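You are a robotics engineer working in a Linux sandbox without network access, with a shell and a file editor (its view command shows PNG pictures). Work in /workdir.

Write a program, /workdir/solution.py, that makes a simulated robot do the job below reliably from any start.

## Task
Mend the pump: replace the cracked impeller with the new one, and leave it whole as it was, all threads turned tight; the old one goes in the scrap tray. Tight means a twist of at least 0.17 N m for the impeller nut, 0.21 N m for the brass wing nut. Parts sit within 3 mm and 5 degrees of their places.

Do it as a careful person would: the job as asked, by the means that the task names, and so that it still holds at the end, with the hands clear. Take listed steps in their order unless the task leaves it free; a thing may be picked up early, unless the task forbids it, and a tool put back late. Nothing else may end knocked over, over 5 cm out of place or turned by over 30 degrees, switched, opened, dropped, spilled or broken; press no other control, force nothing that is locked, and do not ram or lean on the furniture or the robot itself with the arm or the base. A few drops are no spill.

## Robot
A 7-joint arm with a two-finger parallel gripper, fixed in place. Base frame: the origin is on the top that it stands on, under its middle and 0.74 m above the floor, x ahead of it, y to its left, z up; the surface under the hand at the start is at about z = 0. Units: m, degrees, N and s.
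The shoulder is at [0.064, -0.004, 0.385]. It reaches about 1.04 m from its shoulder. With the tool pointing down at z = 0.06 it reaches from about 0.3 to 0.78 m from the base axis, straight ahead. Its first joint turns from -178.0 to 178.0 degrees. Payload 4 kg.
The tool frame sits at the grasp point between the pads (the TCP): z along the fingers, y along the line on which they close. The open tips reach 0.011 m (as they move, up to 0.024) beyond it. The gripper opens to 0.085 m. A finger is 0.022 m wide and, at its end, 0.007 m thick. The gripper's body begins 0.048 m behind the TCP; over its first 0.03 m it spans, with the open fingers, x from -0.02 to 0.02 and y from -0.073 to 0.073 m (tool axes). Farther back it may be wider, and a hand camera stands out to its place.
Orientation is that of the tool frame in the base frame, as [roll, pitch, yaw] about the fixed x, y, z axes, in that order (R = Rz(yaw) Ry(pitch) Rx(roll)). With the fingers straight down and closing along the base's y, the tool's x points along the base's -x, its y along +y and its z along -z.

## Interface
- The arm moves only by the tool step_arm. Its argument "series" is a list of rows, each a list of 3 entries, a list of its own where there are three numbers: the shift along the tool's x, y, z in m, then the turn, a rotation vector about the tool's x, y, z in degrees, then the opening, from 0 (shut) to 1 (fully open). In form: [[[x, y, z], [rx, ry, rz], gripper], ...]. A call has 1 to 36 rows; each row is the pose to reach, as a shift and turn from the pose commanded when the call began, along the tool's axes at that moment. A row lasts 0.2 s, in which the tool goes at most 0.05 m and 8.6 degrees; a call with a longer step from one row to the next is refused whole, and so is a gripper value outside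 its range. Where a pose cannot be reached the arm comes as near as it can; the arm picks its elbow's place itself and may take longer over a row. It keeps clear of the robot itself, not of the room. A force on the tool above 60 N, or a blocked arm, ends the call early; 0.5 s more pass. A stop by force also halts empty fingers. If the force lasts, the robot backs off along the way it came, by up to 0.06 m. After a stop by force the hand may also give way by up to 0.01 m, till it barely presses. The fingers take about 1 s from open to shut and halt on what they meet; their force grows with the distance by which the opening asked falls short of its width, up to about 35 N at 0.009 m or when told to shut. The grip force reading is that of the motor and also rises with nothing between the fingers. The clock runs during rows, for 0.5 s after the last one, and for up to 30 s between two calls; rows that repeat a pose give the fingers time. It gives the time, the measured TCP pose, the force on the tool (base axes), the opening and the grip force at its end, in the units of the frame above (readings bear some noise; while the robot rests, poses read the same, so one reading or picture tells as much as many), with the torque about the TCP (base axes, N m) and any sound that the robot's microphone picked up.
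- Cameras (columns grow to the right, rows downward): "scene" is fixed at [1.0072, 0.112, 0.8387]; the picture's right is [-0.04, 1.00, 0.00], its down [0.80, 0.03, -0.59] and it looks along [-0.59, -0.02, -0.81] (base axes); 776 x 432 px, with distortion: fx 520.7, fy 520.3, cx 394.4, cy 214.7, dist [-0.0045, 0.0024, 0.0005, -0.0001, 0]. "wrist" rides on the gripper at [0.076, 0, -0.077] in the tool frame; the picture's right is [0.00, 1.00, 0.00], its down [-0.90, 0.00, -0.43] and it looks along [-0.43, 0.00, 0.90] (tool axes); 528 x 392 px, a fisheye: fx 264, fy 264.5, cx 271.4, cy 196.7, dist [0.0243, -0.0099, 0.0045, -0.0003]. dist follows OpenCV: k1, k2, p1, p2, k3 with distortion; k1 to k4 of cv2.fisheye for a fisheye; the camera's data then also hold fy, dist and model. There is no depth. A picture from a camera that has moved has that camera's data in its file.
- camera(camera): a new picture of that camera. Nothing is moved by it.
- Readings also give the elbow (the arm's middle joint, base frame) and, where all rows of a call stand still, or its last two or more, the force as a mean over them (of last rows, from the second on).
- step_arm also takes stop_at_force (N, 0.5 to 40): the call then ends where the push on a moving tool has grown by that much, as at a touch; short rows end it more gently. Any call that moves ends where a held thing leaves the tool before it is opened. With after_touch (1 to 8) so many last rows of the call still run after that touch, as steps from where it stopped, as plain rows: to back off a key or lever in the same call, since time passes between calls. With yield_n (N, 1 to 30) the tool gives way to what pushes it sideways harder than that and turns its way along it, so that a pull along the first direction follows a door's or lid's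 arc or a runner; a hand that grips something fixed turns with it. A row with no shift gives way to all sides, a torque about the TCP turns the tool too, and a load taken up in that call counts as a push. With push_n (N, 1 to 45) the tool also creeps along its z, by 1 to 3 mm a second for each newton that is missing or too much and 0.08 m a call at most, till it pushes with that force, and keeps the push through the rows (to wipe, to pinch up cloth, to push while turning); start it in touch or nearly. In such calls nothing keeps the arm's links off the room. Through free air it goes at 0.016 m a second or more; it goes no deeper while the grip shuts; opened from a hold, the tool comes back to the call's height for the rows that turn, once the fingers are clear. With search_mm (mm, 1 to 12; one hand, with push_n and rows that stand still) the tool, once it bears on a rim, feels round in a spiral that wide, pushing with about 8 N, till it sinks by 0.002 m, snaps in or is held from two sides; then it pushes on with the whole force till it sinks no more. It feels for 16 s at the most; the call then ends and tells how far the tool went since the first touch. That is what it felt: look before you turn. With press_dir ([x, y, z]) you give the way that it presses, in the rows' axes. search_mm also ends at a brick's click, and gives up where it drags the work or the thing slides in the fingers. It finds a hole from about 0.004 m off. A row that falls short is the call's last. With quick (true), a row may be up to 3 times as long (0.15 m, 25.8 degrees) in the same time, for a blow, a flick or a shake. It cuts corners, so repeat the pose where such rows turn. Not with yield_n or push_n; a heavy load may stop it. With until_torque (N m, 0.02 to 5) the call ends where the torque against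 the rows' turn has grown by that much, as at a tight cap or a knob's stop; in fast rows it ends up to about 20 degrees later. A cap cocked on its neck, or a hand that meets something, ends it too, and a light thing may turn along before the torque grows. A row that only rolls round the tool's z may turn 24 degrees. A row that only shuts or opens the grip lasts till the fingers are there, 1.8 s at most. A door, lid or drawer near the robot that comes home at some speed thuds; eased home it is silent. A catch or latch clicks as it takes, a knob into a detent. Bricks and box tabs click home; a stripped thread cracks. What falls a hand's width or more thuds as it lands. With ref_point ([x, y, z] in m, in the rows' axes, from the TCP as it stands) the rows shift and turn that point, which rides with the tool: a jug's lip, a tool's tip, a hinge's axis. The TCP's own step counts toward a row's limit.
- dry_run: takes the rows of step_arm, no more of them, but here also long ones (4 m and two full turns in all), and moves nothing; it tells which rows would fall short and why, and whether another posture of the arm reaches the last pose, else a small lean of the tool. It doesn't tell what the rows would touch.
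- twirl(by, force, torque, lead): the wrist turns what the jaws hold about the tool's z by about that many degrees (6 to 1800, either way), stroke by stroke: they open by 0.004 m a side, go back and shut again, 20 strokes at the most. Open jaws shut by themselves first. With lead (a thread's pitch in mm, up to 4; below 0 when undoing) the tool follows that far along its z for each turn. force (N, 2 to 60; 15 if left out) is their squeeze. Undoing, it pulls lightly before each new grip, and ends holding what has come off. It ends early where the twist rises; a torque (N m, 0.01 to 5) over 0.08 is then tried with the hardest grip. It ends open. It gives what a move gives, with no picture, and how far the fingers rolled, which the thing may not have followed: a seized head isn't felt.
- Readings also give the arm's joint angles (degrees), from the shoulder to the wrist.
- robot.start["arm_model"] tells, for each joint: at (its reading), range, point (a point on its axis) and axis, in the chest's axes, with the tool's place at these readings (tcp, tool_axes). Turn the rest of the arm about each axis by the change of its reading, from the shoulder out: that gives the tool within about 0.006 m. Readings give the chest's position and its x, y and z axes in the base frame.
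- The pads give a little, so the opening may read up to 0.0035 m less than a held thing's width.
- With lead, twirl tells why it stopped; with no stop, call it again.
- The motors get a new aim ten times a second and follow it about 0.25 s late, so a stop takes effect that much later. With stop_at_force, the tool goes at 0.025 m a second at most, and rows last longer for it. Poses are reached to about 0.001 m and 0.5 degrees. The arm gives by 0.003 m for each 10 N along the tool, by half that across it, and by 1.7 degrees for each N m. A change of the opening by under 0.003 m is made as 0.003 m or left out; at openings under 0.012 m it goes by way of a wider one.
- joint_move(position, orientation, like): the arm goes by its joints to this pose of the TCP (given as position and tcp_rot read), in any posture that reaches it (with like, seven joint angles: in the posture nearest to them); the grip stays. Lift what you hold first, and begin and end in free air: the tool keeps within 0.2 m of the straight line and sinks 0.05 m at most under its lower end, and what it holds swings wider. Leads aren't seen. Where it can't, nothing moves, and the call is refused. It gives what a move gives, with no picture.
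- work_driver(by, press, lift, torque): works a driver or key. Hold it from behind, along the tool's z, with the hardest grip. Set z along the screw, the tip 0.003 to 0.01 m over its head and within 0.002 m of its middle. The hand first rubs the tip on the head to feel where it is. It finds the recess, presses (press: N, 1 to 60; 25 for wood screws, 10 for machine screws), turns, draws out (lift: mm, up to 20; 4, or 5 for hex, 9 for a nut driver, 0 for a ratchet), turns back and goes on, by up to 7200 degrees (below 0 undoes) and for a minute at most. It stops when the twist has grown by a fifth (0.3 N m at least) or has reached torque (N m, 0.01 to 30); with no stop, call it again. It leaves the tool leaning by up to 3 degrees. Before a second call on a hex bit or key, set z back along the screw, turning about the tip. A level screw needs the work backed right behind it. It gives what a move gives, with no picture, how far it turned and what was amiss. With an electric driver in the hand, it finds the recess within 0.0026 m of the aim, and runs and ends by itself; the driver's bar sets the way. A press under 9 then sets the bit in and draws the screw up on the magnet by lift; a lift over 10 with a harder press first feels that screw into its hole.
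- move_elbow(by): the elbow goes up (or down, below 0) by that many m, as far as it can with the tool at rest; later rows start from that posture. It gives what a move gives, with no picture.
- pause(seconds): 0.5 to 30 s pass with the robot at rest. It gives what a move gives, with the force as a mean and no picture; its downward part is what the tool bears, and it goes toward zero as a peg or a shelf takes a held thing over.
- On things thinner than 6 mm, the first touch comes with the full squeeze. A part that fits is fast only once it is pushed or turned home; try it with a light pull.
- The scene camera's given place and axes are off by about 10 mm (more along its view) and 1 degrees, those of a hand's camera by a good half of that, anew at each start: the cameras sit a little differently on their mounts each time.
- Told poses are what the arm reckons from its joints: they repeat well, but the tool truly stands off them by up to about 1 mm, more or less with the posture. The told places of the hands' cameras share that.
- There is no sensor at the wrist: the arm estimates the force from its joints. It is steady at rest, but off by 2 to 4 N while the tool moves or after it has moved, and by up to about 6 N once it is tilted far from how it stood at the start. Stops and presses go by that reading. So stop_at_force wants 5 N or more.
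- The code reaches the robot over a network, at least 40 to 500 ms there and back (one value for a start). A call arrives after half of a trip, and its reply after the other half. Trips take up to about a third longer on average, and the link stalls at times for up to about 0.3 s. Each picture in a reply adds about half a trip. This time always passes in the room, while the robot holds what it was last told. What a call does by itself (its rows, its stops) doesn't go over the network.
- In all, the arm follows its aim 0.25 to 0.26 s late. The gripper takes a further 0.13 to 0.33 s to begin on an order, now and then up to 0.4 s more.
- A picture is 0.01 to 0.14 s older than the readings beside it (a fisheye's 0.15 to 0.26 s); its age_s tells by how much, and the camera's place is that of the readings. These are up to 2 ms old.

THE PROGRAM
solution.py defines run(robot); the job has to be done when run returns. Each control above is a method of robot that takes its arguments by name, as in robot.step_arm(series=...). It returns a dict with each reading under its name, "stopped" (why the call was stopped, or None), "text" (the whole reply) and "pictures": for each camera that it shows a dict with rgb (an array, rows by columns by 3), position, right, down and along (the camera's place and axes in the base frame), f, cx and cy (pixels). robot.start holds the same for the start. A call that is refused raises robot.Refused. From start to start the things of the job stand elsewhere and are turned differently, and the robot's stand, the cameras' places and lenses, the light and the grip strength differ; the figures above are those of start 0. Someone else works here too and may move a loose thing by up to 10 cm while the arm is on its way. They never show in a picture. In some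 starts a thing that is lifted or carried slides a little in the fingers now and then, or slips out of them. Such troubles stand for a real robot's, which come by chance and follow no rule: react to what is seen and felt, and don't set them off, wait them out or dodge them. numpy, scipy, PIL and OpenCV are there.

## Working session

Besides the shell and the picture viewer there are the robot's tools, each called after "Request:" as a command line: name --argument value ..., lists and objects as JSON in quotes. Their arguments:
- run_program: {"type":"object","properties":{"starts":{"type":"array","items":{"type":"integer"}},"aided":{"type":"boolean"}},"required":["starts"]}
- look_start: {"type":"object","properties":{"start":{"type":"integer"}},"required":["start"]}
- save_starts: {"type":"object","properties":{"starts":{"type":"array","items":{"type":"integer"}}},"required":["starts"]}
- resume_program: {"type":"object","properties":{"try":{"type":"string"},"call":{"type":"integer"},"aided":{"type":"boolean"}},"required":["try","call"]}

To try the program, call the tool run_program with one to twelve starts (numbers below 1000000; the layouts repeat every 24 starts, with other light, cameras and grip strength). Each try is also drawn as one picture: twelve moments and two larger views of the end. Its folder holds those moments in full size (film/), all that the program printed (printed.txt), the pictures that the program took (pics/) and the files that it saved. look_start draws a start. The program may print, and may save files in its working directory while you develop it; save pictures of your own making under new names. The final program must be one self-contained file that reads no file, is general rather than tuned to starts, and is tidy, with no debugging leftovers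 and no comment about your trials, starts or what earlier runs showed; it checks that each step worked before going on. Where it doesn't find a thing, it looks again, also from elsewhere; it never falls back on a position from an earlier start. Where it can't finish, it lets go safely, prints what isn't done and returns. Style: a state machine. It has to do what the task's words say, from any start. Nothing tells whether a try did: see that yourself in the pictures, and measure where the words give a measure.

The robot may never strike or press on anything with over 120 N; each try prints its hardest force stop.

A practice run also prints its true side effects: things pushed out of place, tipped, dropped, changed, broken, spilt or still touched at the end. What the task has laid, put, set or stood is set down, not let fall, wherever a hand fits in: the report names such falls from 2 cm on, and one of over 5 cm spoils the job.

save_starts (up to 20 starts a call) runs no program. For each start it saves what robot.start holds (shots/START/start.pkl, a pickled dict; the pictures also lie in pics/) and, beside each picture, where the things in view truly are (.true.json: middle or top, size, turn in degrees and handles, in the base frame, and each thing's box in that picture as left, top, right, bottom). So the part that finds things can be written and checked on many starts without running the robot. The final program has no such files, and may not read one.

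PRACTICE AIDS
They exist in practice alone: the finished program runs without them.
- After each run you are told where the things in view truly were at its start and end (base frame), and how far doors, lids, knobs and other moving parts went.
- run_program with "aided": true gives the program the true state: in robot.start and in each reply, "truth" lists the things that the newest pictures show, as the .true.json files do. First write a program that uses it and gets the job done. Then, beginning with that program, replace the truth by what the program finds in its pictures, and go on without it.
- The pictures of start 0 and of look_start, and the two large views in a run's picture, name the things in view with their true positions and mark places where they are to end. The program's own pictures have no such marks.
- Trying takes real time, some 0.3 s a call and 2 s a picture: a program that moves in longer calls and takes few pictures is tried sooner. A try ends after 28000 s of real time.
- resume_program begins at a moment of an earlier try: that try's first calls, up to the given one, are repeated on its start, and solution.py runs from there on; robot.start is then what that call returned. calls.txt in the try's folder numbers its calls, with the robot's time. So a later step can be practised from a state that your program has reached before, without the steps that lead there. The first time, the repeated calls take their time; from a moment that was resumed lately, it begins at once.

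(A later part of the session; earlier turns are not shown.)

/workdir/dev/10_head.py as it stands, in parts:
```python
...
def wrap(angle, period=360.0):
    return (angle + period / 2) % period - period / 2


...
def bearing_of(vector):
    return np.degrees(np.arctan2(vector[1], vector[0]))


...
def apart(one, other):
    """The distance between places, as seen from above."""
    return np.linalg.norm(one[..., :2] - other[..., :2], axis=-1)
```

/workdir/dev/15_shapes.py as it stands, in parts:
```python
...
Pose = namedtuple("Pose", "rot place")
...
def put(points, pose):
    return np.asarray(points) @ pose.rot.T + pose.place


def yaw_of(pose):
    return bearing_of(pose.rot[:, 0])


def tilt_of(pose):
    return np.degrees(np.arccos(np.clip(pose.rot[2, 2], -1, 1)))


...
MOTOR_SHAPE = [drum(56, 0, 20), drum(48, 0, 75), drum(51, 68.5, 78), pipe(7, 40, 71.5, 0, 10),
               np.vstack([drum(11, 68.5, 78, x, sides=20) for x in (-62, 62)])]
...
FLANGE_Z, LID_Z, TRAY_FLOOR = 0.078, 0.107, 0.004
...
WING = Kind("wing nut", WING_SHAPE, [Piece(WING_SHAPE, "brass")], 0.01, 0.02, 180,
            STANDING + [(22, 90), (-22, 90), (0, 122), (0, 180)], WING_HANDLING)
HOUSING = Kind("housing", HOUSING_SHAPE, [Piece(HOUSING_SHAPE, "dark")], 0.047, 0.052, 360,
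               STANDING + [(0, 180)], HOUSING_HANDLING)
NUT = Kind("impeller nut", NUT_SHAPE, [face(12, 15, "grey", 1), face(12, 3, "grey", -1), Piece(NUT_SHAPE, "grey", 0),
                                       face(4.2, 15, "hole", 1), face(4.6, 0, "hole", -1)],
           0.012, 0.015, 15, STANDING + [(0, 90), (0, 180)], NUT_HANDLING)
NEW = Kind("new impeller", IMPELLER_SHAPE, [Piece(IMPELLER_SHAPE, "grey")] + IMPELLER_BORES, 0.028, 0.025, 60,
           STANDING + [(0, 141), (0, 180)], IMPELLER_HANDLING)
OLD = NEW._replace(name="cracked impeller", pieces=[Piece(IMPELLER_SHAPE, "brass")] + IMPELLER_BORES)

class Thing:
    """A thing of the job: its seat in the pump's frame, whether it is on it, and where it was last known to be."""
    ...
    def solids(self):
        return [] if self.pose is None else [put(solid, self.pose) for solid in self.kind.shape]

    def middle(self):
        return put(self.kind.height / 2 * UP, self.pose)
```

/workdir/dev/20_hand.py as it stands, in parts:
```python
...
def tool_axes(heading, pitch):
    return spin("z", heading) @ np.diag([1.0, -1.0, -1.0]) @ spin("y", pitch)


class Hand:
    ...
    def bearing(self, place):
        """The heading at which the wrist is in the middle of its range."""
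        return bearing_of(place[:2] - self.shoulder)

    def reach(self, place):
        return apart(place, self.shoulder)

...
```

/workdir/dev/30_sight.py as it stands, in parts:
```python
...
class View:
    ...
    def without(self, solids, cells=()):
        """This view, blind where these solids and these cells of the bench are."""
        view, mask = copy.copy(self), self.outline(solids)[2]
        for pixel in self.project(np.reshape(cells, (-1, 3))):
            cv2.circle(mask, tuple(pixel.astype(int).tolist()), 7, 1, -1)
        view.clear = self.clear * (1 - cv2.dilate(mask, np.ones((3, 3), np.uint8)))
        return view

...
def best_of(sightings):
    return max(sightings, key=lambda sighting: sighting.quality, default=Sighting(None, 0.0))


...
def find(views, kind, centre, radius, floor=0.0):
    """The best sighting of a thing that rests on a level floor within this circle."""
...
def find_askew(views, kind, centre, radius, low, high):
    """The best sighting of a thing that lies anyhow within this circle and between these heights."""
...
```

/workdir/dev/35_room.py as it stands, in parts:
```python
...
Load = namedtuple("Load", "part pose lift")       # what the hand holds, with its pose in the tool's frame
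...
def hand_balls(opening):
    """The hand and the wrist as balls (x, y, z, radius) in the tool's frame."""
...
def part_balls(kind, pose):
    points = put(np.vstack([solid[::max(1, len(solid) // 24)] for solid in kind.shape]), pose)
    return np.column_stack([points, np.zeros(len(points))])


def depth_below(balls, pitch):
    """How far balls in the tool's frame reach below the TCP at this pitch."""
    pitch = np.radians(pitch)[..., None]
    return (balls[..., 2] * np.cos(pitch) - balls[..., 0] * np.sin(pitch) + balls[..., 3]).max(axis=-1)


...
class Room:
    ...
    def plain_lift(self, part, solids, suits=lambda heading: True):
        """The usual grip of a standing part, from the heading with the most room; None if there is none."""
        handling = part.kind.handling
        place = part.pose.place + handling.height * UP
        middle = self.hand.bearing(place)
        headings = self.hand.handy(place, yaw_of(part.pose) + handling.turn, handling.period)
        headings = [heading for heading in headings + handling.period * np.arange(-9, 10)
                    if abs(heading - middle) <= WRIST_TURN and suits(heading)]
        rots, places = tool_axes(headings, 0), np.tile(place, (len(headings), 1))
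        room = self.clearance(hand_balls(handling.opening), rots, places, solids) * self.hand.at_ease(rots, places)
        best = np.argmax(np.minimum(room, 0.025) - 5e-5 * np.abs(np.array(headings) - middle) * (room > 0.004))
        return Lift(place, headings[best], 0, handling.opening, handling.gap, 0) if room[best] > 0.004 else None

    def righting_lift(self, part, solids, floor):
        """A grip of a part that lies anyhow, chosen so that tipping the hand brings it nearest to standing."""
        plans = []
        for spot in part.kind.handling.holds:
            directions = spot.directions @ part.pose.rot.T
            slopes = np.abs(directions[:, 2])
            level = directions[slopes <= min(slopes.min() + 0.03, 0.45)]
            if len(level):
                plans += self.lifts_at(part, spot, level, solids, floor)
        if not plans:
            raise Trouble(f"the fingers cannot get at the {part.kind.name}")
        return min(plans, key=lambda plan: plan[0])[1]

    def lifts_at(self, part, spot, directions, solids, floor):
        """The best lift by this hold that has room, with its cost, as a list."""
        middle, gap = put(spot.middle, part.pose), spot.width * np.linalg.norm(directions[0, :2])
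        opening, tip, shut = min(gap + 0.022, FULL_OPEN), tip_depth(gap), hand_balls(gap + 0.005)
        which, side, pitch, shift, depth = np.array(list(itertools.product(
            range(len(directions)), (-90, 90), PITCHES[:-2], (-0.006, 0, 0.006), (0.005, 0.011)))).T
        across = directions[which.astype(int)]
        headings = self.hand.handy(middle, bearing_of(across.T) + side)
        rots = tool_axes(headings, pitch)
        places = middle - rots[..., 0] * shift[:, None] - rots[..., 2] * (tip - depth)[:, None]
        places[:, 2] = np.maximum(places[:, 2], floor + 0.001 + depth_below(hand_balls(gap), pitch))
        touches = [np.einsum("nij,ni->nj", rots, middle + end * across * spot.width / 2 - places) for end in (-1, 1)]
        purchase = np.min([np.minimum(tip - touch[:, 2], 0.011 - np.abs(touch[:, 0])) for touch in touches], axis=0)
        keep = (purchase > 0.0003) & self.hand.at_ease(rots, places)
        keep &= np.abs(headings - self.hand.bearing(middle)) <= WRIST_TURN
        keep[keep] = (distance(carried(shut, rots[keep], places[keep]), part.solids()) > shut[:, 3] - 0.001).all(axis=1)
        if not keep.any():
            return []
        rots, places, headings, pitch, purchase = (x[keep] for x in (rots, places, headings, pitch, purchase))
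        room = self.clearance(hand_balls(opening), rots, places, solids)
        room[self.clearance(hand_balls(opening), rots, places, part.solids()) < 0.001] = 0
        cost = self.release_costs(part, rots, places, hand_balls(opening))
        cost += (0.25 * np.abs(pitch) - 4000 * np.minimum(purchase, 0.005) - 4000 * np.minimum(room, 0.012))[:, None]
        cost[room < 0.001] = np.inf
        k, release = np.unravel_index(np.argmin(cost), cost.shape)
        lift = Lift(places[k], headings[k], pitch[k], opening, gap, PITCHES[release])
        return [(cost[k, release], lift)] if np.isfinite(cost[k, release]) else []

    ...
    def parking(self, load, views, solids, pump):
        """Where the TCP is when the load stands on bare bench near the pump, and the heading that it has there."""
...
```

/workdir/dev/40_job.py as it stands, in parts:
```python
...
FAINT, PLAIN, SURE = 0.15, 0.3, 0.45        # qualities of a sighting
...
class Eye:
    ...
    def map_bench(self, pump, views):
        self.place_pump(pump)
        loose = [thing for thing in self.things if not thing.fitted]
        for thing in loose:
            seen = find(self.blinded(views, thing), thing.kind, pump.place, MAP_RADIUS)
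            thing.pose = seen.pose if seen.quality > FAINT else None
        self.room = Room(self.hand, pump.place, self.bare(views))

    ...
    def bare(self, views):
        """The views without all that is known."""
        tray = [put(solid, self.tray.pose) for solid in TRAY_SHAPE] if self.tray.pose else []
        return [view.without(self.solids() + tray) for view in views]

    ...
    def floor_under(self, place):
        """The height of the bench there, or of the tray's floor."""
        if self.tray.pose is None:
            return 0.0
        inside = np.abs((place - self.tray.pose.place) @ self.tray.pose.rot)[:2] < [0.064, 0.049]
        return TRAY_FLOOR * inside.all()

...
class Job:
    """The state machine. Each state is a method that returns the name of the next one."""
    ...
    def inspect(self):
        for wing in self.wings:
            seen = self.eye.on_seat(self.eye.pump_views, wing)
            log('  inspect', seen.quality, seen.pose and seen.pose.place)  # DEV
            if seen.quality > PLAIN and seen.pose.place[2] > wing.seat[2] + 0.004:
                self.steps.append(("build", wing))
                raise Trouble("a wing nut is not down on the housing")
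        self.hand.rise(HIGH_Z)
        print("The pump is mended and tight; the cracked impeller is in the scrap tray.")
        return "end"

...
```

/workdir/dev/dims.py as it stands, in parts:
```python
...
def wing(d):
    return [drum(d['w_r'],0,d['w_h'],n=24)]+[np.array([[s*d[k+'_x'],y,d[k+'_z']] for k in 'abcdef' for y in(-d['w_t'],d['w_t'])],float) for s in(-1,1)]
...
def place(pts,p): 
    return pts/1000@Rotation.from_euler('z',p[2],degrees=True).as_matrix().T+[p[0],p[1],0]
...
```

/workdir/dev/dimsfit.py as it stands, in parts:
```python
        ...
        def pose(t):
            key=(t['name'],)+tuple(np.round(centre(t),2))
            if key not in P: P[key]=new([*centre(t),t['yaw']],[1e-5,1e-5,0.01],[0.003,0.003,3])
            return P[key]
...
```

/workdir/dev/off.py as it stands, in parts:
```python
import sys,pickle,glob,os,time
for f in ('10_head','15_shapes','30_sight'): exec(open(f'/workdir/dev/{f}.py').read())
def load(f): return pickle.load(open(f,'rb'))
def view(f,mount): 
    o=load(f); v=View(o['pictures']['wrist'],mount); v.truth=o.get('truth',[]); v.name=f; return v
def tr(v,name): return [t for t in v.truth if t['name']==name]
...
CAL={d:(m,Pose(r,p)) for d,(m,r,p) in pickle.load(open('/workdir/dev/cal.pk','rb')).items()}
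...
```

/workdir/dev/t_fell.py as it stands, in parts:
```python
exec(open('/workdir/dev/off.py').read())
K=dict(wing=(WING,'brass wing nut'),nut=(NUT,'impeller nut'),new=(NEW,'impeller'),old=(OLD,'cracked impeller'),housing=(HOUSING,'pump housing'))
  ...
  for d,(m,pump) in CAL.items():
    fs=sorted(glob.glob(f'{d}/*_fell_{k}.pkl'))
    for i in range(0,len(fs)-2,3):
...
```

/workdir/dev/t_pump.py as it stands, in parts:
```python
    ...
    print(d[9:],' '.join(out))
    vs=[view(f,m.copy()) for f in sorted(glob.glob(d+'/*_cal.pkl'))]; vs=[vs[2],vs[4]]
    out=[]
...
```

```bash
        """Shuts the fingers where they would take the thing off its seat: is it there?"""
        if not self.steps or thing is not self.part or thing.kind is WING:
            return False
        last, thing.pose = thing.pose, self.eye.seat_of(thing)
        try:
            self.grasp(thing, self.seat_lift(thing))
            thing.fitted = True
        except Trouble:
            thing.pose = last
        self.let_go(thing.kind.handling.opening)
        return thing.fitted

    def stand_up(self, part):
        """Brings the part to stand on the bench where its plain grip can take it, and returns that grip."""
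        eye, hand = self.eye, self.hand

        def suits(heading):
            seat = eye.seat_of(part)
            return abs(self.seating_heading(part, yaw_of(part.pose) - heading) - hand.bearing(seat.place)) < 120

        for _ in range(7):
            if not part.fitted:
                self.locate(part)
            if part.fitted:
                self.take_off(part)
            else:
                floor = eye.floor_under(part.middle())
                standing = tilt_of(part.pose) < 1 and abs(part.pose.place[2] - floor) < 0.002
                lift = standing and eye.room.plain_lift(part, eye.solids(but=[part]), suits)
                if lift:
                    return lift
                lift = eye.room.righting_lift(part, eye.solids(but=[part]), floor)
                log('  righting', tilt_of(part.pose), lift)  # DEV
                self.grasp(part, lift)
            self.park()
        raise Trouble(f"the {part.kind.name} does not come to stand")

    def grasp(self, part, lift):
        hand = self.hand
        hand.opening = lift.opening
        hand.travel(lift.place, lift.heading, max(TRAVEL_Z, lift.place[2] + 0.07))
        if lift.pitch:
            hand.move(pitch=lift.pitch)
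        hand.line_up(lift.place + 0.05 * UP)
        hand.feel_down(lift.place[2], 7.0, 0.005)
        if hand.pos[2] > lift.place[2] + 0.003:
            raise Trouble(f"something is in the way of the {part.kind.name}")
        log('  grasp', part.kind.name, hand.pos, lift.heading - hand.bearing(lift.place))  # DEV
        if not max(lift.gap - 0.006, 0.002) < hand.grip(0) < lift.gap + 0.005:
            raise Trouble(f"the fingers missed the {part.kind.name}")
        rot = tool_axes(lift.heading, lift.pitch)
        self.load = Load(part, Pose(rot.T @ part.pose.rot, (part.pose.place - lift.place) @ rot), lift)

    def check_load(self):
        if self.hand.gap < max(0.5 * self.load.lift.gap, 0.002):
            raise Trouble(f"the {self.load.part.kind.name} slipped out of the fingers")

    def carry(self, place, heading):
        """Takes the load over the pump's height to above a place."""
        hand, (part, pose, lift) = self.hand, self.load
        balls = np.vstack([part_balls(part.kind, pose), hand_balls(lift.gap)])
        pitches = np.linspace(min(lift.pitch, lift.release, 0), max(lift.pitch, lift.release, 0), 7)
        z = OVER_PUMP_Z + depth_below(balls, pitches).max()
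        hand.rise(z, 0.01)
        self.check_load()
        hand.travel(place, heading, z, 0.025)
        if lift.release:
            hand.move(pitch=lift.release, rest=2)
        self.check_load()

    def park(self):
        eye = self.eye
        self.set_down(*eye.room.parking(self.load, eye.bare(eye.pump_views), eye.solids(but=[self.load.part]),
                                        eye.pump.place))

    def set_down(self, place, heading):
        hand, (part, pose, lift) = self.hand, self.load
        self.carry(place, heading)
        hand.move(place + 0.06 * UP, step=0.02)
        if not hand.feel_down(place[2] + 0.012, 7.0, 0.005):
            hand.feel_down(place[2] - 0.012)
        self.check_load()
        log('  down', hand.pos[2] - place[2], place, heading - hand.bearing(place))  # DEV
        if hand.pos[2] > place[2] + 0.015:
            raise Trouble(f"something is in the way where the {part.kind.name} is to stand")
        self.let_go(lift.opening)

    def let_go(self, opening):
        """Opens the fingers and draws them up; a load is noted where it was left."""
        hand = self.hand
        if self.load:
            part, pose, _ = self.load
            part.pose = Pose(hand.rot @ pose.rot, hand.pos + hand.rot @ pose.place)
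        self.load = None
        hand.grip(opening)
        hand.rise(max(hand.aim[2] + 0.05, TRAVEL_Z))

    def empty_hand(self):
        """Puts down on the bench what the fingers still hold, unless it is fast on the pump."""
        hand = self.hand
        if self.load and hand.grip(0) > max(0.5 * self.load.lift.gap, 0.002) and hand.comes_free():
            self.load.part.fitted = False
            self.park()
        elif self.load or hand.gap < FULL_OPEN - 0.003:
            self.let_go(self.load.lift.opening if self.load else max(hand.opening, min(hand.gap + 0.02, FULL_OPEN)))

    # -------- work on the pump

    def seat_lift(self, part):
        handling = part.kind.handling
        place = part.pose.place + handling.height * UP
        about = -40 if handling.thread else 0
        heading = self.hand.handy(place, yaw_of(part.pose) + handling.turn, handling.period, about)
        return Lift(place, heading, 0, handling.opening, handling.gap, 0)

    def take_off(self, part):
        """Grips the part on the pump, undoes it if it is a nut, and ends with it loose in the hand."""
        hand, seat, thread = self.hand, self.eye.seat_of(part), part.kind.handling.thread
        yaw = yaw_of(seat)
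        if part.kind is WING:
            seen = self.eye.on_seat(self.eye.pump_views, part)
            if seen.quality < PLAIN:
                raise Trouble("the wing nut is not seen on its stud")
            part.pose, yaw = seen.pose, yaw_of(seen.pose)
        z = part.pose.place[2] if part.pose.place[2] > seat.place[2] + 0.002 else seat.place[2]
        part.pose = upright(seat.place, z, yaw)
        self.grasp(part, self.seat_lift(part))
        if thread and not hand.comes_free():
            first = hand.bearing(seat.place) + 90 - hand.heading
            halves = int(np.ceil((360 * (0.006 - (z - seat.place[2])) / 0.001 + 90 - first) / 180))
            hand.strokes([first] + [180] * max(halves, 0), thread.pitch, thread.opening)
            for tries in itertools.count():
                if hand.comes_free():
                    break
                if tries > 6:
                    raise Trouble(f"the {part.kind.name} does not come undone")
                hand.strokes([None, 180], thread.pitch, thread.opening)
        part.fitted = False

    def seating_heading(self, part, yaw_in_hand):
        seat = self.eye.seat_of(part)
        return self.hand.handy(seat.place, yaw_of(seat) - yaw_in_hand, part.kind.period)

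    def put_on(self, part):
        """Lowers the held part over its pin, feeling round if it does not go down; a nut is started on its thread."""
        hand, handling, seat = self.hand, part.kind.handling, self.eye.seat_of(part).place
        thread = handling.thread
        if thread:
            heading, rests, slack, swings = hand.bearing(seat) + WRIST_TURN, thread.start, 0.0045, []
        else:
            heading = self.seating_heading(part, yaw_of(part.pose) - self.load.lift.heading)
            rests, slack, swings = seat[2], 0.007, [1.5, -1.5] if part.kind is HOUSING else [12, -12, 24, -24]
        shifts = [0.0014 * unit(heading + angle) for angle in (0, 180, 90, 270)]
        above = OVER_PUMP_Z - 0.01 + handling.height
        self.carry(seat, heading)
        for shift, swing in [(0, 0)] + [(0, swing) for swing in swings] + [(shift, 0) for shift in shifts]:
            hand.move(heading=heading + swing)
            hand.line_up(at(seat[:2] + shift, above))
            hand.feel_down(rests + handling.height - 0.005, 6.0)
            self.check_load()
            high = hand.pos[2] - handling.height - rests
            log('  rests', high, shift, swing)  # DEV
            if abs(high) < slack and (not thread or self.catches(thread)):
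                part.fitted = True
                return
            hand.rise(above, 0.005)
        raise Trouble(f"the {part.kind.name} does not go on")

    def catches(self, thread):
        """Turns a nut as far as the wrist goes in one grip: has it caught the thread?"""
        self.hand.strokes([-2 * WRIST_TURN], thread.pitch, thread.opening)
        return not self.hand.comes_free()

    def tighten(self, thread):
        """Runs a started nut down, then turns it on in small steps, weighing the twist by letting go after each."""
        hand, started = self.hand, 2 * WRIST_TURN
        handling, middle = self.load.part.kind.handling, hand.bearing(hand.pos)
        hand.grip(thread.opening)
        hand.move(at(hand.aim, thread.start + handling.height - thread.pitch * started / 360), free=False)
        halves, rest = divmod(thread.play - started - 135, 180)
        hand.strokes([None, -135] + [-180] * halves + [-rest], thread.pitch, thread.opening)
        twists = [0.0]
        while twists[-1] < thread.twist and len(twists) < 50:
            step = 8 if twists[-1] > 0.12 else 22
            back = [None] if hand.heading - step < middle - WRIST_TURN else []
            hand.strokes(back + [-step], 0, thread.opening, 5)
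            gripped = hand.twist
            hand.grip(handling.gap + 0.008)
            twists.append(gripped - hand.twist)
        log('  twists', np.round(twists, 2).tolist())  # DEV
        if max(twists) < thread.least + 0.03:
            raise Trouble(f"the {self.load.part.kind.name} does not get tight")


def run(robot):
    Job(robot).run()
E
cat > dev/dbg.py <<'E'
import pickle as _pk, time as _tm
_N = [0]
_TRUTH = []
def trace(hand, reply):
    hand.time = reply['time']
    known=('time','position','tcp_rot','contact_force','wrist_torque','finger_gap','gripper_force','joint angles','elbow','chest','joints allow','mean force','truth','taken')
    ex=[l for l in reply['text'].split('\n') if not l.startswith(known) and 'as much as was asked' not in l and 'amount asked' not in l]
    if ex: log('   !!', reply['time'], ' | '.join(ex)[:300])
    with open('trace.txt','a') as f: print(reply['time'],reply['position'],reply['tcp_rot'],reply['contact_force'],reply['wrist_torque'],reply['finger_gap'],reply['gripper_force'],reply['joint angles'],(reply['stopped'] or '')[:60],file=f)
def dump(tag, reply, extra=None):
    _N[0]+=1
    r=dict(reply); r['extra']=extra
    _pk.dump(r,open(f'{_N[0]:03d}_{tag}.pkl','wb'))
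    _TRUTH[:]=reply.get('truth',[])
    return reply
def log(*a):
    with open('log.txt','a') as f: print(*[np.round(x,4) if isinstance(x,(np.ndarray,float,np.floating)) else x for x in a],file=f)
_NAMES={'wing nut':'brass wing nut','housing':'pump housing','new impeller':'impeller','scrap tray':'scrap tray inside'}
def report(eye, thing, seen):
    m=thing.middle(); ts=[t for t in _TRUTH if t['name']==_NAMES.get(thing.kind.name,thing.kind.name)]
    if thing.kind is HOUSING: m=put([0,-0.017,0.026],thing.pose)
    s=''
    if ts:
        t=min(ts,key=lambda t:np.linalg.norm(np.array(t.get('centre',t.get('top')))-m))
        s='ERR %s yaw %.0f truetilt %s'%(np.round((m-t.get('centre',t.get('top')))*1000),wrap(yaw_of(thing.pose)-t['yaw'],thing.kind.period),t.get('tilt'))
    log('  found#%d'%_N[0],thing.kind.name,m,'tilt %.0f q%.2f'%(tilt_of(thing.pose),seen.quality),'fitted' if thing.fitted else '',s)
E
python3 - <<'E'
s=open('/workdir/dev/40_job.py').read()
s=s.replace('''        return View(self.robot.camera(camera="wrist")["pictures"]["wrist"], self.mount)
''','''        reply = self.robot.camera(camera="wrist")
        dump('v', reply, self.mount.copy())  # DEV
        return View(reply["pictures"]["wrist"], self.mount)
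''')
open('/workdir/dev/40_job.py','w').write(s)
s=open('/workdir/dev/15_shapes.py').read()
s=s.replace('''    return Rotation.from_euler(axes, angles, degrees=True).as_matrix()
''','''    angles = np.asarray(angles, float)
    return Rotation.from_euler(axes, angles[..., None] if len(axes) == 1 else angles, degrees=True).as_matrix()
''')
open('/workdir/dev/15_shapes.py','w').write(s)
E
cat > dev/build.sh <<'E'
#!/bin/bash
# build.sh dev [extra files] | final
cd /workdir/dev
if [ "$1" = final ]; then cat 10_head.py 15_shapes.py 20_hand.py 30_sight.py 35_room.py 40_job.py | grep -v '# DEV$' > ../solution.py
else shift; cat 10_head.py dbg.py 15_shapes.py 20_hand.py 30_sight.py 35_room.py 40_job.py "$@" > ../solution.py; fi
python3 -m py_compile ../solution.py && wc -l ../solution.py
E
chmod +x dev/build.sh; dev/build.sh dev; python3 -m pyflakes solution.py 2>&1 | head
```

```text
1391 ../solution.py
python3.13: No module named pyflakes
```

```bash
cd /workdir && python3 - <<'E'
def sub(f,a,b,n=1):
    s=open(f).read(); assert a in s,(f,a); open(f,'w').write(s.replace(a,b,n))
sub('dev/15_shapes.py','''    angles = np.asarray(angles, float)
    return Rotation.from_euler(axes, angles[..., None] if len(axes) == 1 else angles, degrees=True).as_matrix()
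''','''    return Rotation.from_euler(axes, angles, degrees=True).as_matrix()
''')
sub('dev/40_job.py','''int(np.ceil((360 * (0.006 - (z - seat.place[2])) / 0.001 + 90 - first) / 180))''','''int(np.ceil((360 * (thread.start - z) / thread.pitch + 150 - first) / 180))''')
sub('dev/40_job.py','handling.gap + 0.008','handling.gap + 0.009')
sub('dev/40_job.py','''                floor = eye.floor_under(part.middle())
                standing = tilt_of(part.pose) < 1 and abs(part.pose.place[2] - floor) < 0.002
''','''                standing = tilt_of(part.pose) < 1 and abs(part.pose.place[2] - eye.floor_under(part.middle())) < 0.002
''')
sub('dev/40_job.py','righting_lift(part, eye.solids(but=[part]), floor)','righting_lift(part, eye.solids(but=[part]))')
sub('dev/40_job.py','if seen.quality > PLAIN and seen.pose.place[2] > wing.seat[2] + 0.004:','if seen.quality < PLAIN or seen.pose.place[2] > wing.seat[2] + 0.004:')
sub('dev/35_room.py','def righting_lift(self, part, solids, floor):','def righting_lift(self, part, solids):')
sub('dev/35_room.py','self.lifts_at(part, spot, level, solids, floor)','self.lifts_at(part, spot, level, solids)')
sub('dev/35_room.py','def lifts_at(self, part, spot, directions, solids, floor):','def lifts_at(self, part, spot, directions, solids):')
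sub('dev/35_room.py','''        places[:, 2] = np.maximum(''','''        floor = np.vstack(part.solids())[:, 2].min()
        places[:, 2] = np.maximum(''')
sub('dev/35_room.py','''        best = np.argmax(np.minimum(room, 0.025) - 5e-5 * np.abs(np.array(headings) - middle) * (room > 0.004))
''','''        best = np.argmax((room > 0.004) + np.minimum(room, 0.025) - 5e-5 * np.abs(np.array(headings) - middle))
''')
E
cat > dev/t_plan.py <<'E'
exec(open('/workdir/dev/off.py').read())
def trace(*a): pass
def log(*a): print(*a)
for f in ('20_hand','35_room','40_job'): exec(open(f'/workdir/dev/{f}.py').read())
class R:
    def __init__(s,o): s.start=o
K=dict(wing=(WING,'brass wing nut'),nut=(NUT,'impeller nut'),new=(NEW,'impeller'),old=(OLD,'cracked impeller'),housing=(HOUSING,'pump housing'))
for d,(m,pump) in CAL.items():
    if not glob.glob(d+'/*fell*'): continue
    job=Job(R(load(d+'/001_start.pkl'))); eye=job.eye; eye.mount[:]=m
    cal=[view(f,eye.mount) for f in sorted(glob.glob(d+'/*_cal.pkl'))[:6]]
    eye.map_bench(pump,cal); eye.pump_views=[cal[2],cal[4]]; bare=eye.bare(eye.pump_views)
    for t in eye.things:
        if t.fitted: t.fitted=False; t.pose=None
    job.hand.pos=pump.place
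    for k,(kind,name) in K.items():
      fs=sorted(glob.glob(f'{d}/*_fell_{k}.pkl'))
      for i in range(0,len(fs)-2,3):
        vs=[view(f,eye.mount) for f in fs[i:i+3]]
        aim=vs[2].place[:2]+0.076*vs[2].axes[:2,1]/np.linalg.norm(vs[2].axes[:2,1])
        ts=[t for v in vs for t in tr(v,name)]
        if not ts: continue
        t=min(ts,key=lambda t:np.linalg.norm(aim-t['centre'][:2])); c=np.array(t['centre'])
        part=Thing(kind,np.zeros(3))
        s=find([v.without([put(s,pump) for s in MOTOR_SHAPE]) for v in vs[:2]],kind,c,0.05) if c[2]<0.06 else best_of([find(vs[:2],kind,pump.place,0.07,FLANGE_Z),find_askew(vs[:2],kind,pump.place,0.07,FLANGE_Z,0.15)])
        if c[2]>0.06 and k in('nut','new'): continue
        part.pose=s.pose; t0=time.time(); sol=eye.solids(but=[t for t in eye.things if t.kind is NEW])
        print(d[14:],k,'r%.3f z%.3f t%.0f'%(apart(c,pump.place),c[2],tilt_of(s.pose)),end=' ')
        try:
            lift=(tilt_of(s.pose)<1 and c[2]<0.06 and eye.room.plain_lift(part,sol))
            if lift: print('plain',end=' ')
            else: lift=eye.room.righting_lift(part,sol)
            rot=tool_axes(lift.heading,lift.pitch); L=Load(part,Pose(rot.T@part.pose.rot,(part.pose.place-lift.place)@rot),lift); t1=time.time()
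            print('h%.0f p%.0f>%.0f gap%.3f'%(lift.heading-job.hand.bearing(lift.place),lift.pitch,lift.release,lift.gap),'tilt>%.0f'%np.degrees(np.arccos(np.clip(L.pose.rot[:,2]@tool_axes(0,lift.release)[2],-1,1))),'fall %.1f'%(1000*(depth_below(hand_balls(lift.gap),lift.release)-depth_below(part_balls(kind,L.pose),lift.release))),end=' ')
            p,h=eye.room.parking(L,bare,sol,pump.place)
            print('park',np.round((p-pump.place)@pump.rot,2),'h%.0f'%(h-job.hand.bearing(p)),'%.1f %.1fs'%(t1-t0,time.time()-t1))
        except Trouble as e: print('TROUBLE',e)
E
python3 dev/t_plan.py
```

```text
100 wing r0.038 z0.092 t2 h-120 p0>0 gap0.031 tilt>2 fall -3.7 park [ 0.08 -0.1   0.03] h-0 0.1 1.0s
100 wing r0.117 z0.007 t90 h78 p-15>60 gap0.029 tilt>15 fall 2.9 park [-0.11 -0.07  0.02] h93 0.0 1.0s
100 nut r0.122 z0.012 t90 h-0 p15>-45 gap0.024 tilt>30 fall -0.2 park [-0.03 -0.12  0.03] h-29 0.0 1.0s
100 new r0.146 z0.013 t0 plain h11 p0>0 gap0.022 tilt>0 fall -16.3 park [-0.11  0.07  0.04] h0 0.0 0.9s
100 old r0.044 z0.096 t140 h21 p0>0 gap0.056 tilt>140 fall -14.0 park [ 0.04 -0.15  0.03] h59 0.1 1.9s
100 housing r0.164 z0.026 t180 h-8 p0>0 gap0.025 tilt>180 fall -32.5 park [-0.13 -0.15  0.06] h66 0.2 1.7s
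102 wing r0.085 z0.007 t122 h101 p60>60 gap0.031 tilt>122 fall -1.0 park [-0.04 -0.16  0.02] h61 0.1 2.4s
102 wing r0.025 z0.088 t3 h26 p0>0 gap0.004 tilt>3 fall -11.4 park [ 0.05 -0.12  0.04] h0 0.1 1.0s
102 nut r0.132 z0.008 t0 plain h-1 p0>0 gap0.024 tilt>0 fall -1.9 park [ 0.04 -0.11  0.03] h0 0.0 0.8s
102 new r0.099 z0.017 t141 h-72 p-45>60 gap0.056 tilt>36 fall -10.8 park [-0.11 -0.09  0.03] h62 0.1 0.8s
102 old r0.214 z0.013 t0 plain h22 p0>0 gap0.022 tilt>0 fall -16.3 park [ 0.07 -0.11  0.04] h0 0.0 0.8s
102 housing r0.139 z0.026 t180 h-134 p0>0 gap0.025 tilt>180 fall -26.5 park [-0.15 -0.13  0.05] h66 0.1 1.5s
105 wing r0.074 z0.010 t0 h-69 p-45>-45 gap0.031 tilt>0 fall -1.0 park [-0.07 -0.11  0.03] h-58 0.2 0.9s
105 wing r0.091 z0.010 t0 h25 p-15>-15 gap0.031 tilt>0 fall -1.0 park [-0.07 -0.09  0.03] h-60 0.2 0.9s
105 new r0.173 z0.013 t180 h-86 p-45>75 gap0.056 tilt>60 fall 9.9 park [-0.11 -0.1   0.05] h63 0.8 0.8s
105 old r0.276 z0.017 t141 h121 p-45>60 gap0.056 tilt>36 fall -5.6 park [-0.09 -0.11  0.02] h62 0.1 0.8s
105 housing r0.022 z0.110 t25 h-68 p-30>0 gap0.044 tilt>5 fall -37.2 park [-0.15 -0.05  0.06] h0 0.2 0.6s
106 wing r0.162 z0.007 t90 h12 p-45>45 gap0.029 tilt>0 fall 1.1 park [-0.08 -0.1   0.03] h62 0.0 0.9s
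106 wing r0.045 z0.088 t180 h58 p60>-30 gap0.016 tilt>90 fall -2.9 park [ 0.05 -0.14  0.03] h-118 0.1 2.3s
106 old r0.146 z0.013 t180 h-123 p-45>75 gap0.056 tilt>60 fall 9.9 park [ 0.07 -0.12  0.05] h62 0.9 0.9s
106 housing r0.276 z0.026 t180 h44 p0>0 gap0.025 tilt>180 fall -32.5 park [-0.02 -0.21  0.06] h99 0.2 1.7s
107 wing r0.088 z0.007 t90 TROUBLE the fingers cannot get at the wing nut
107 wing r0.136 z0.010 t0 plain h3 p0>0 gap0.004 tilt>0 fall -10.6 park [ 0.05 -0.11  0.03] h0 0.0 1.0s
110 wing r0.076 z0.010 t0 TROUBLE the fingers cannot get at the wing nut
110 wing r0.116 z0.007 t90 h59 p-15>60 gap0.029 tilt>15 fall 2.9 park [-0.13 -0.04  0.02] h62 0.0 1.0s
110 nut r0.075 z0.008 t180 h111 p45>-45 gap0.024 tilt>90 fall -0.6 park [-0.17  0.01  0.03] h-58 0.6 2.2s
110 new r0.186 z0.013 t0 plain h-12 p0>0 gap0.022 tilt>0 fall -16.3 park [ 0.03 -0.13  0.04] h0 0.0 0.9s
110 old r0.137 z0.013 t180 h-54 p-45>75 gap0.056 tilt>60 fall 9.9 park [-0.11 -0.1   0.05] h62 0.9 0.9s
110 housing r0.204 z0.026 t180 h-52 p0>0 gap0.025 tilt>180 fall -26.5 park [-0.14 -0.15  0.05] h65 0.2 1.9s
114 wing r0.079 z0.010 t0 h-112 p-15>-15 gap0.004 tilt>0 fall -6.8 park [-0.01 -0.12  0.03] h0 0.1 1.1s
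114 wing r0.103 z0.007 t122 h-44 p-15>15 gap0.031 tilt>92 fall -0.1 park [-0.09 -0.13  0.03] h30 0.0 2.7s
114 nut r0.085 z0.012 t90 h-6 p-15>60 gap0.024 tilt>15 fall -3.8 park [-0.05 -0.12  0.03] h61 0.0 1.2s
114 old r0.122 z0.013 t0 plain h-36 p0>0 gap0.022 tilt>0 fall -16.3 park [ 0.07 -0.11  0.04] h0 0.0 1.1s
114 housing r0.175 z0.026 t180 h-52 p0>0 gap0.025 tilt>180 fall -26.5 park [-0.15 -0.13  0.05] h66 0.1 2.3s
```

```bash
cd /workdir && cat > /tmp/b.py <<'E'
src=open('/workdir/dev/t_plan.py').read()
src=src.replace("    for k,(kind,name) in K.items():","    for k,(kind,name) in K.items():\n      if k not in ('housing','wing') or (k=='wing' and d[-3:] not in ('107','110')): continue")
src=src.replace("        try:\n","        print('rel',np.round((c-pump.place)@pump.rot,3),'reach %.2f'%job.hand.reach(c),'x dir %.0f'%wrap(yaw_of(part.pose)-job.hand.bearing(c)),'outlet dir %.0f'%wrap(bearing_of(-part.pose.rot[:,1])-job.hand.bearing(c)),'from pump %.0f'%wrap(bearing_of(c-pump.place)-job.hand.bearing(c)),end=' ')\n        try:\n")
exec(src)
E
python3 /tmp/b.py
```

```text
100 housing r0.164 z0.026 t180 rel [ 0.116 -0.115  0.026] reach 0.61 x dir 84 outlet dir 174 from pump -22 h-8 p0>0 gap0.025 tilt>180 fall -32.5 park [-0.13 -0.15  0.06] h66 0.2 1.9s
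102 housing r0.139 z0.026 t180 rel [-0.048 -0.13   0.026] reach 0.54 x dir -41 outlet dir 49 from pump -68 h-134 p0>0 gap0.025 tilt>180 fall -26.5 park [-0.15 -0.13  0.05] h66 0.2 2.3s
105 housing r0.022 z0.110 t25 rel [-0.015 -0.017  0.11 ] reach 0.44 x dir -133 outlet dir 142 from pump -100 h-68 p-30>0 gap0.044 tilt>5 fall -37.2 park [-0.15 -0.05  0.06] h0 0.2 0.8s
106 housing r0.276 z0.026 t180 rel [ 0.118 -0.249  0.026] reach 0.63 x dir 132 outlet dir -138 from pump -34 h44 p0>0 gap0.025 tilt>180 fall -32.5 park [-0.02 -0.21  0.06] h99 0.2 2.1s
107 wing r0.088 z0.007 t90 rel [-0.082 -0.03   0.007] reach 0.48 x dir -132 outlet dir 48 from pump -129 TROUBLE the fingers cannot get at the wing nut
107 wing r0.136 z0.010 t0 rel [ 0.068 -0.118  0.01 ] reach 0.65 x dir 3 outlet dir -87 from pump -29 plain h3 p0>0 gap0.004 tilt>0 fall -10.6 park [ 0.05 -0.11  0.03] h0 0.0 1.1s
110 wing r0.076 z0.010 t0 rel [-0.072 -0.025  0.01 ] reach 0.51 x dir 27 outlet dir -63 from pump -127 TROUBLE the fingers cannot get at the wing nut
110 wing r0.116 z0.007 t90 rel [ 0.074 -0.09   0.007] reach 0.66 x dir 149 outlet dir -31 from pump -19 h59 p-15>60 gap0.029 tilt>15 fall 2.9 park [-0.13 -0.04  0.02] h62 0.0 1.1s
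110 housing r0.204 z0.026 t180 rel [-0.027 -0.203  0.026] reach 0.65 x dir 42 outlet dir 132 from pump -53 h-52 p0>0 gap0.025 tilt>180 fall -26.5 park [-0.14 -0.15  0.05] h65 0.2 1.9s
114 housing r0.175 z0.026 t180 rel [-0.022 -0.174  0.026] reach 0.59 x dir 43 outlet dir 133 from pump -54 h-52 p0>0 gap0.025 tilt>180 fall -26.5 park [-0.15 -0.13  0.05] h66 0.2 2.3s
```

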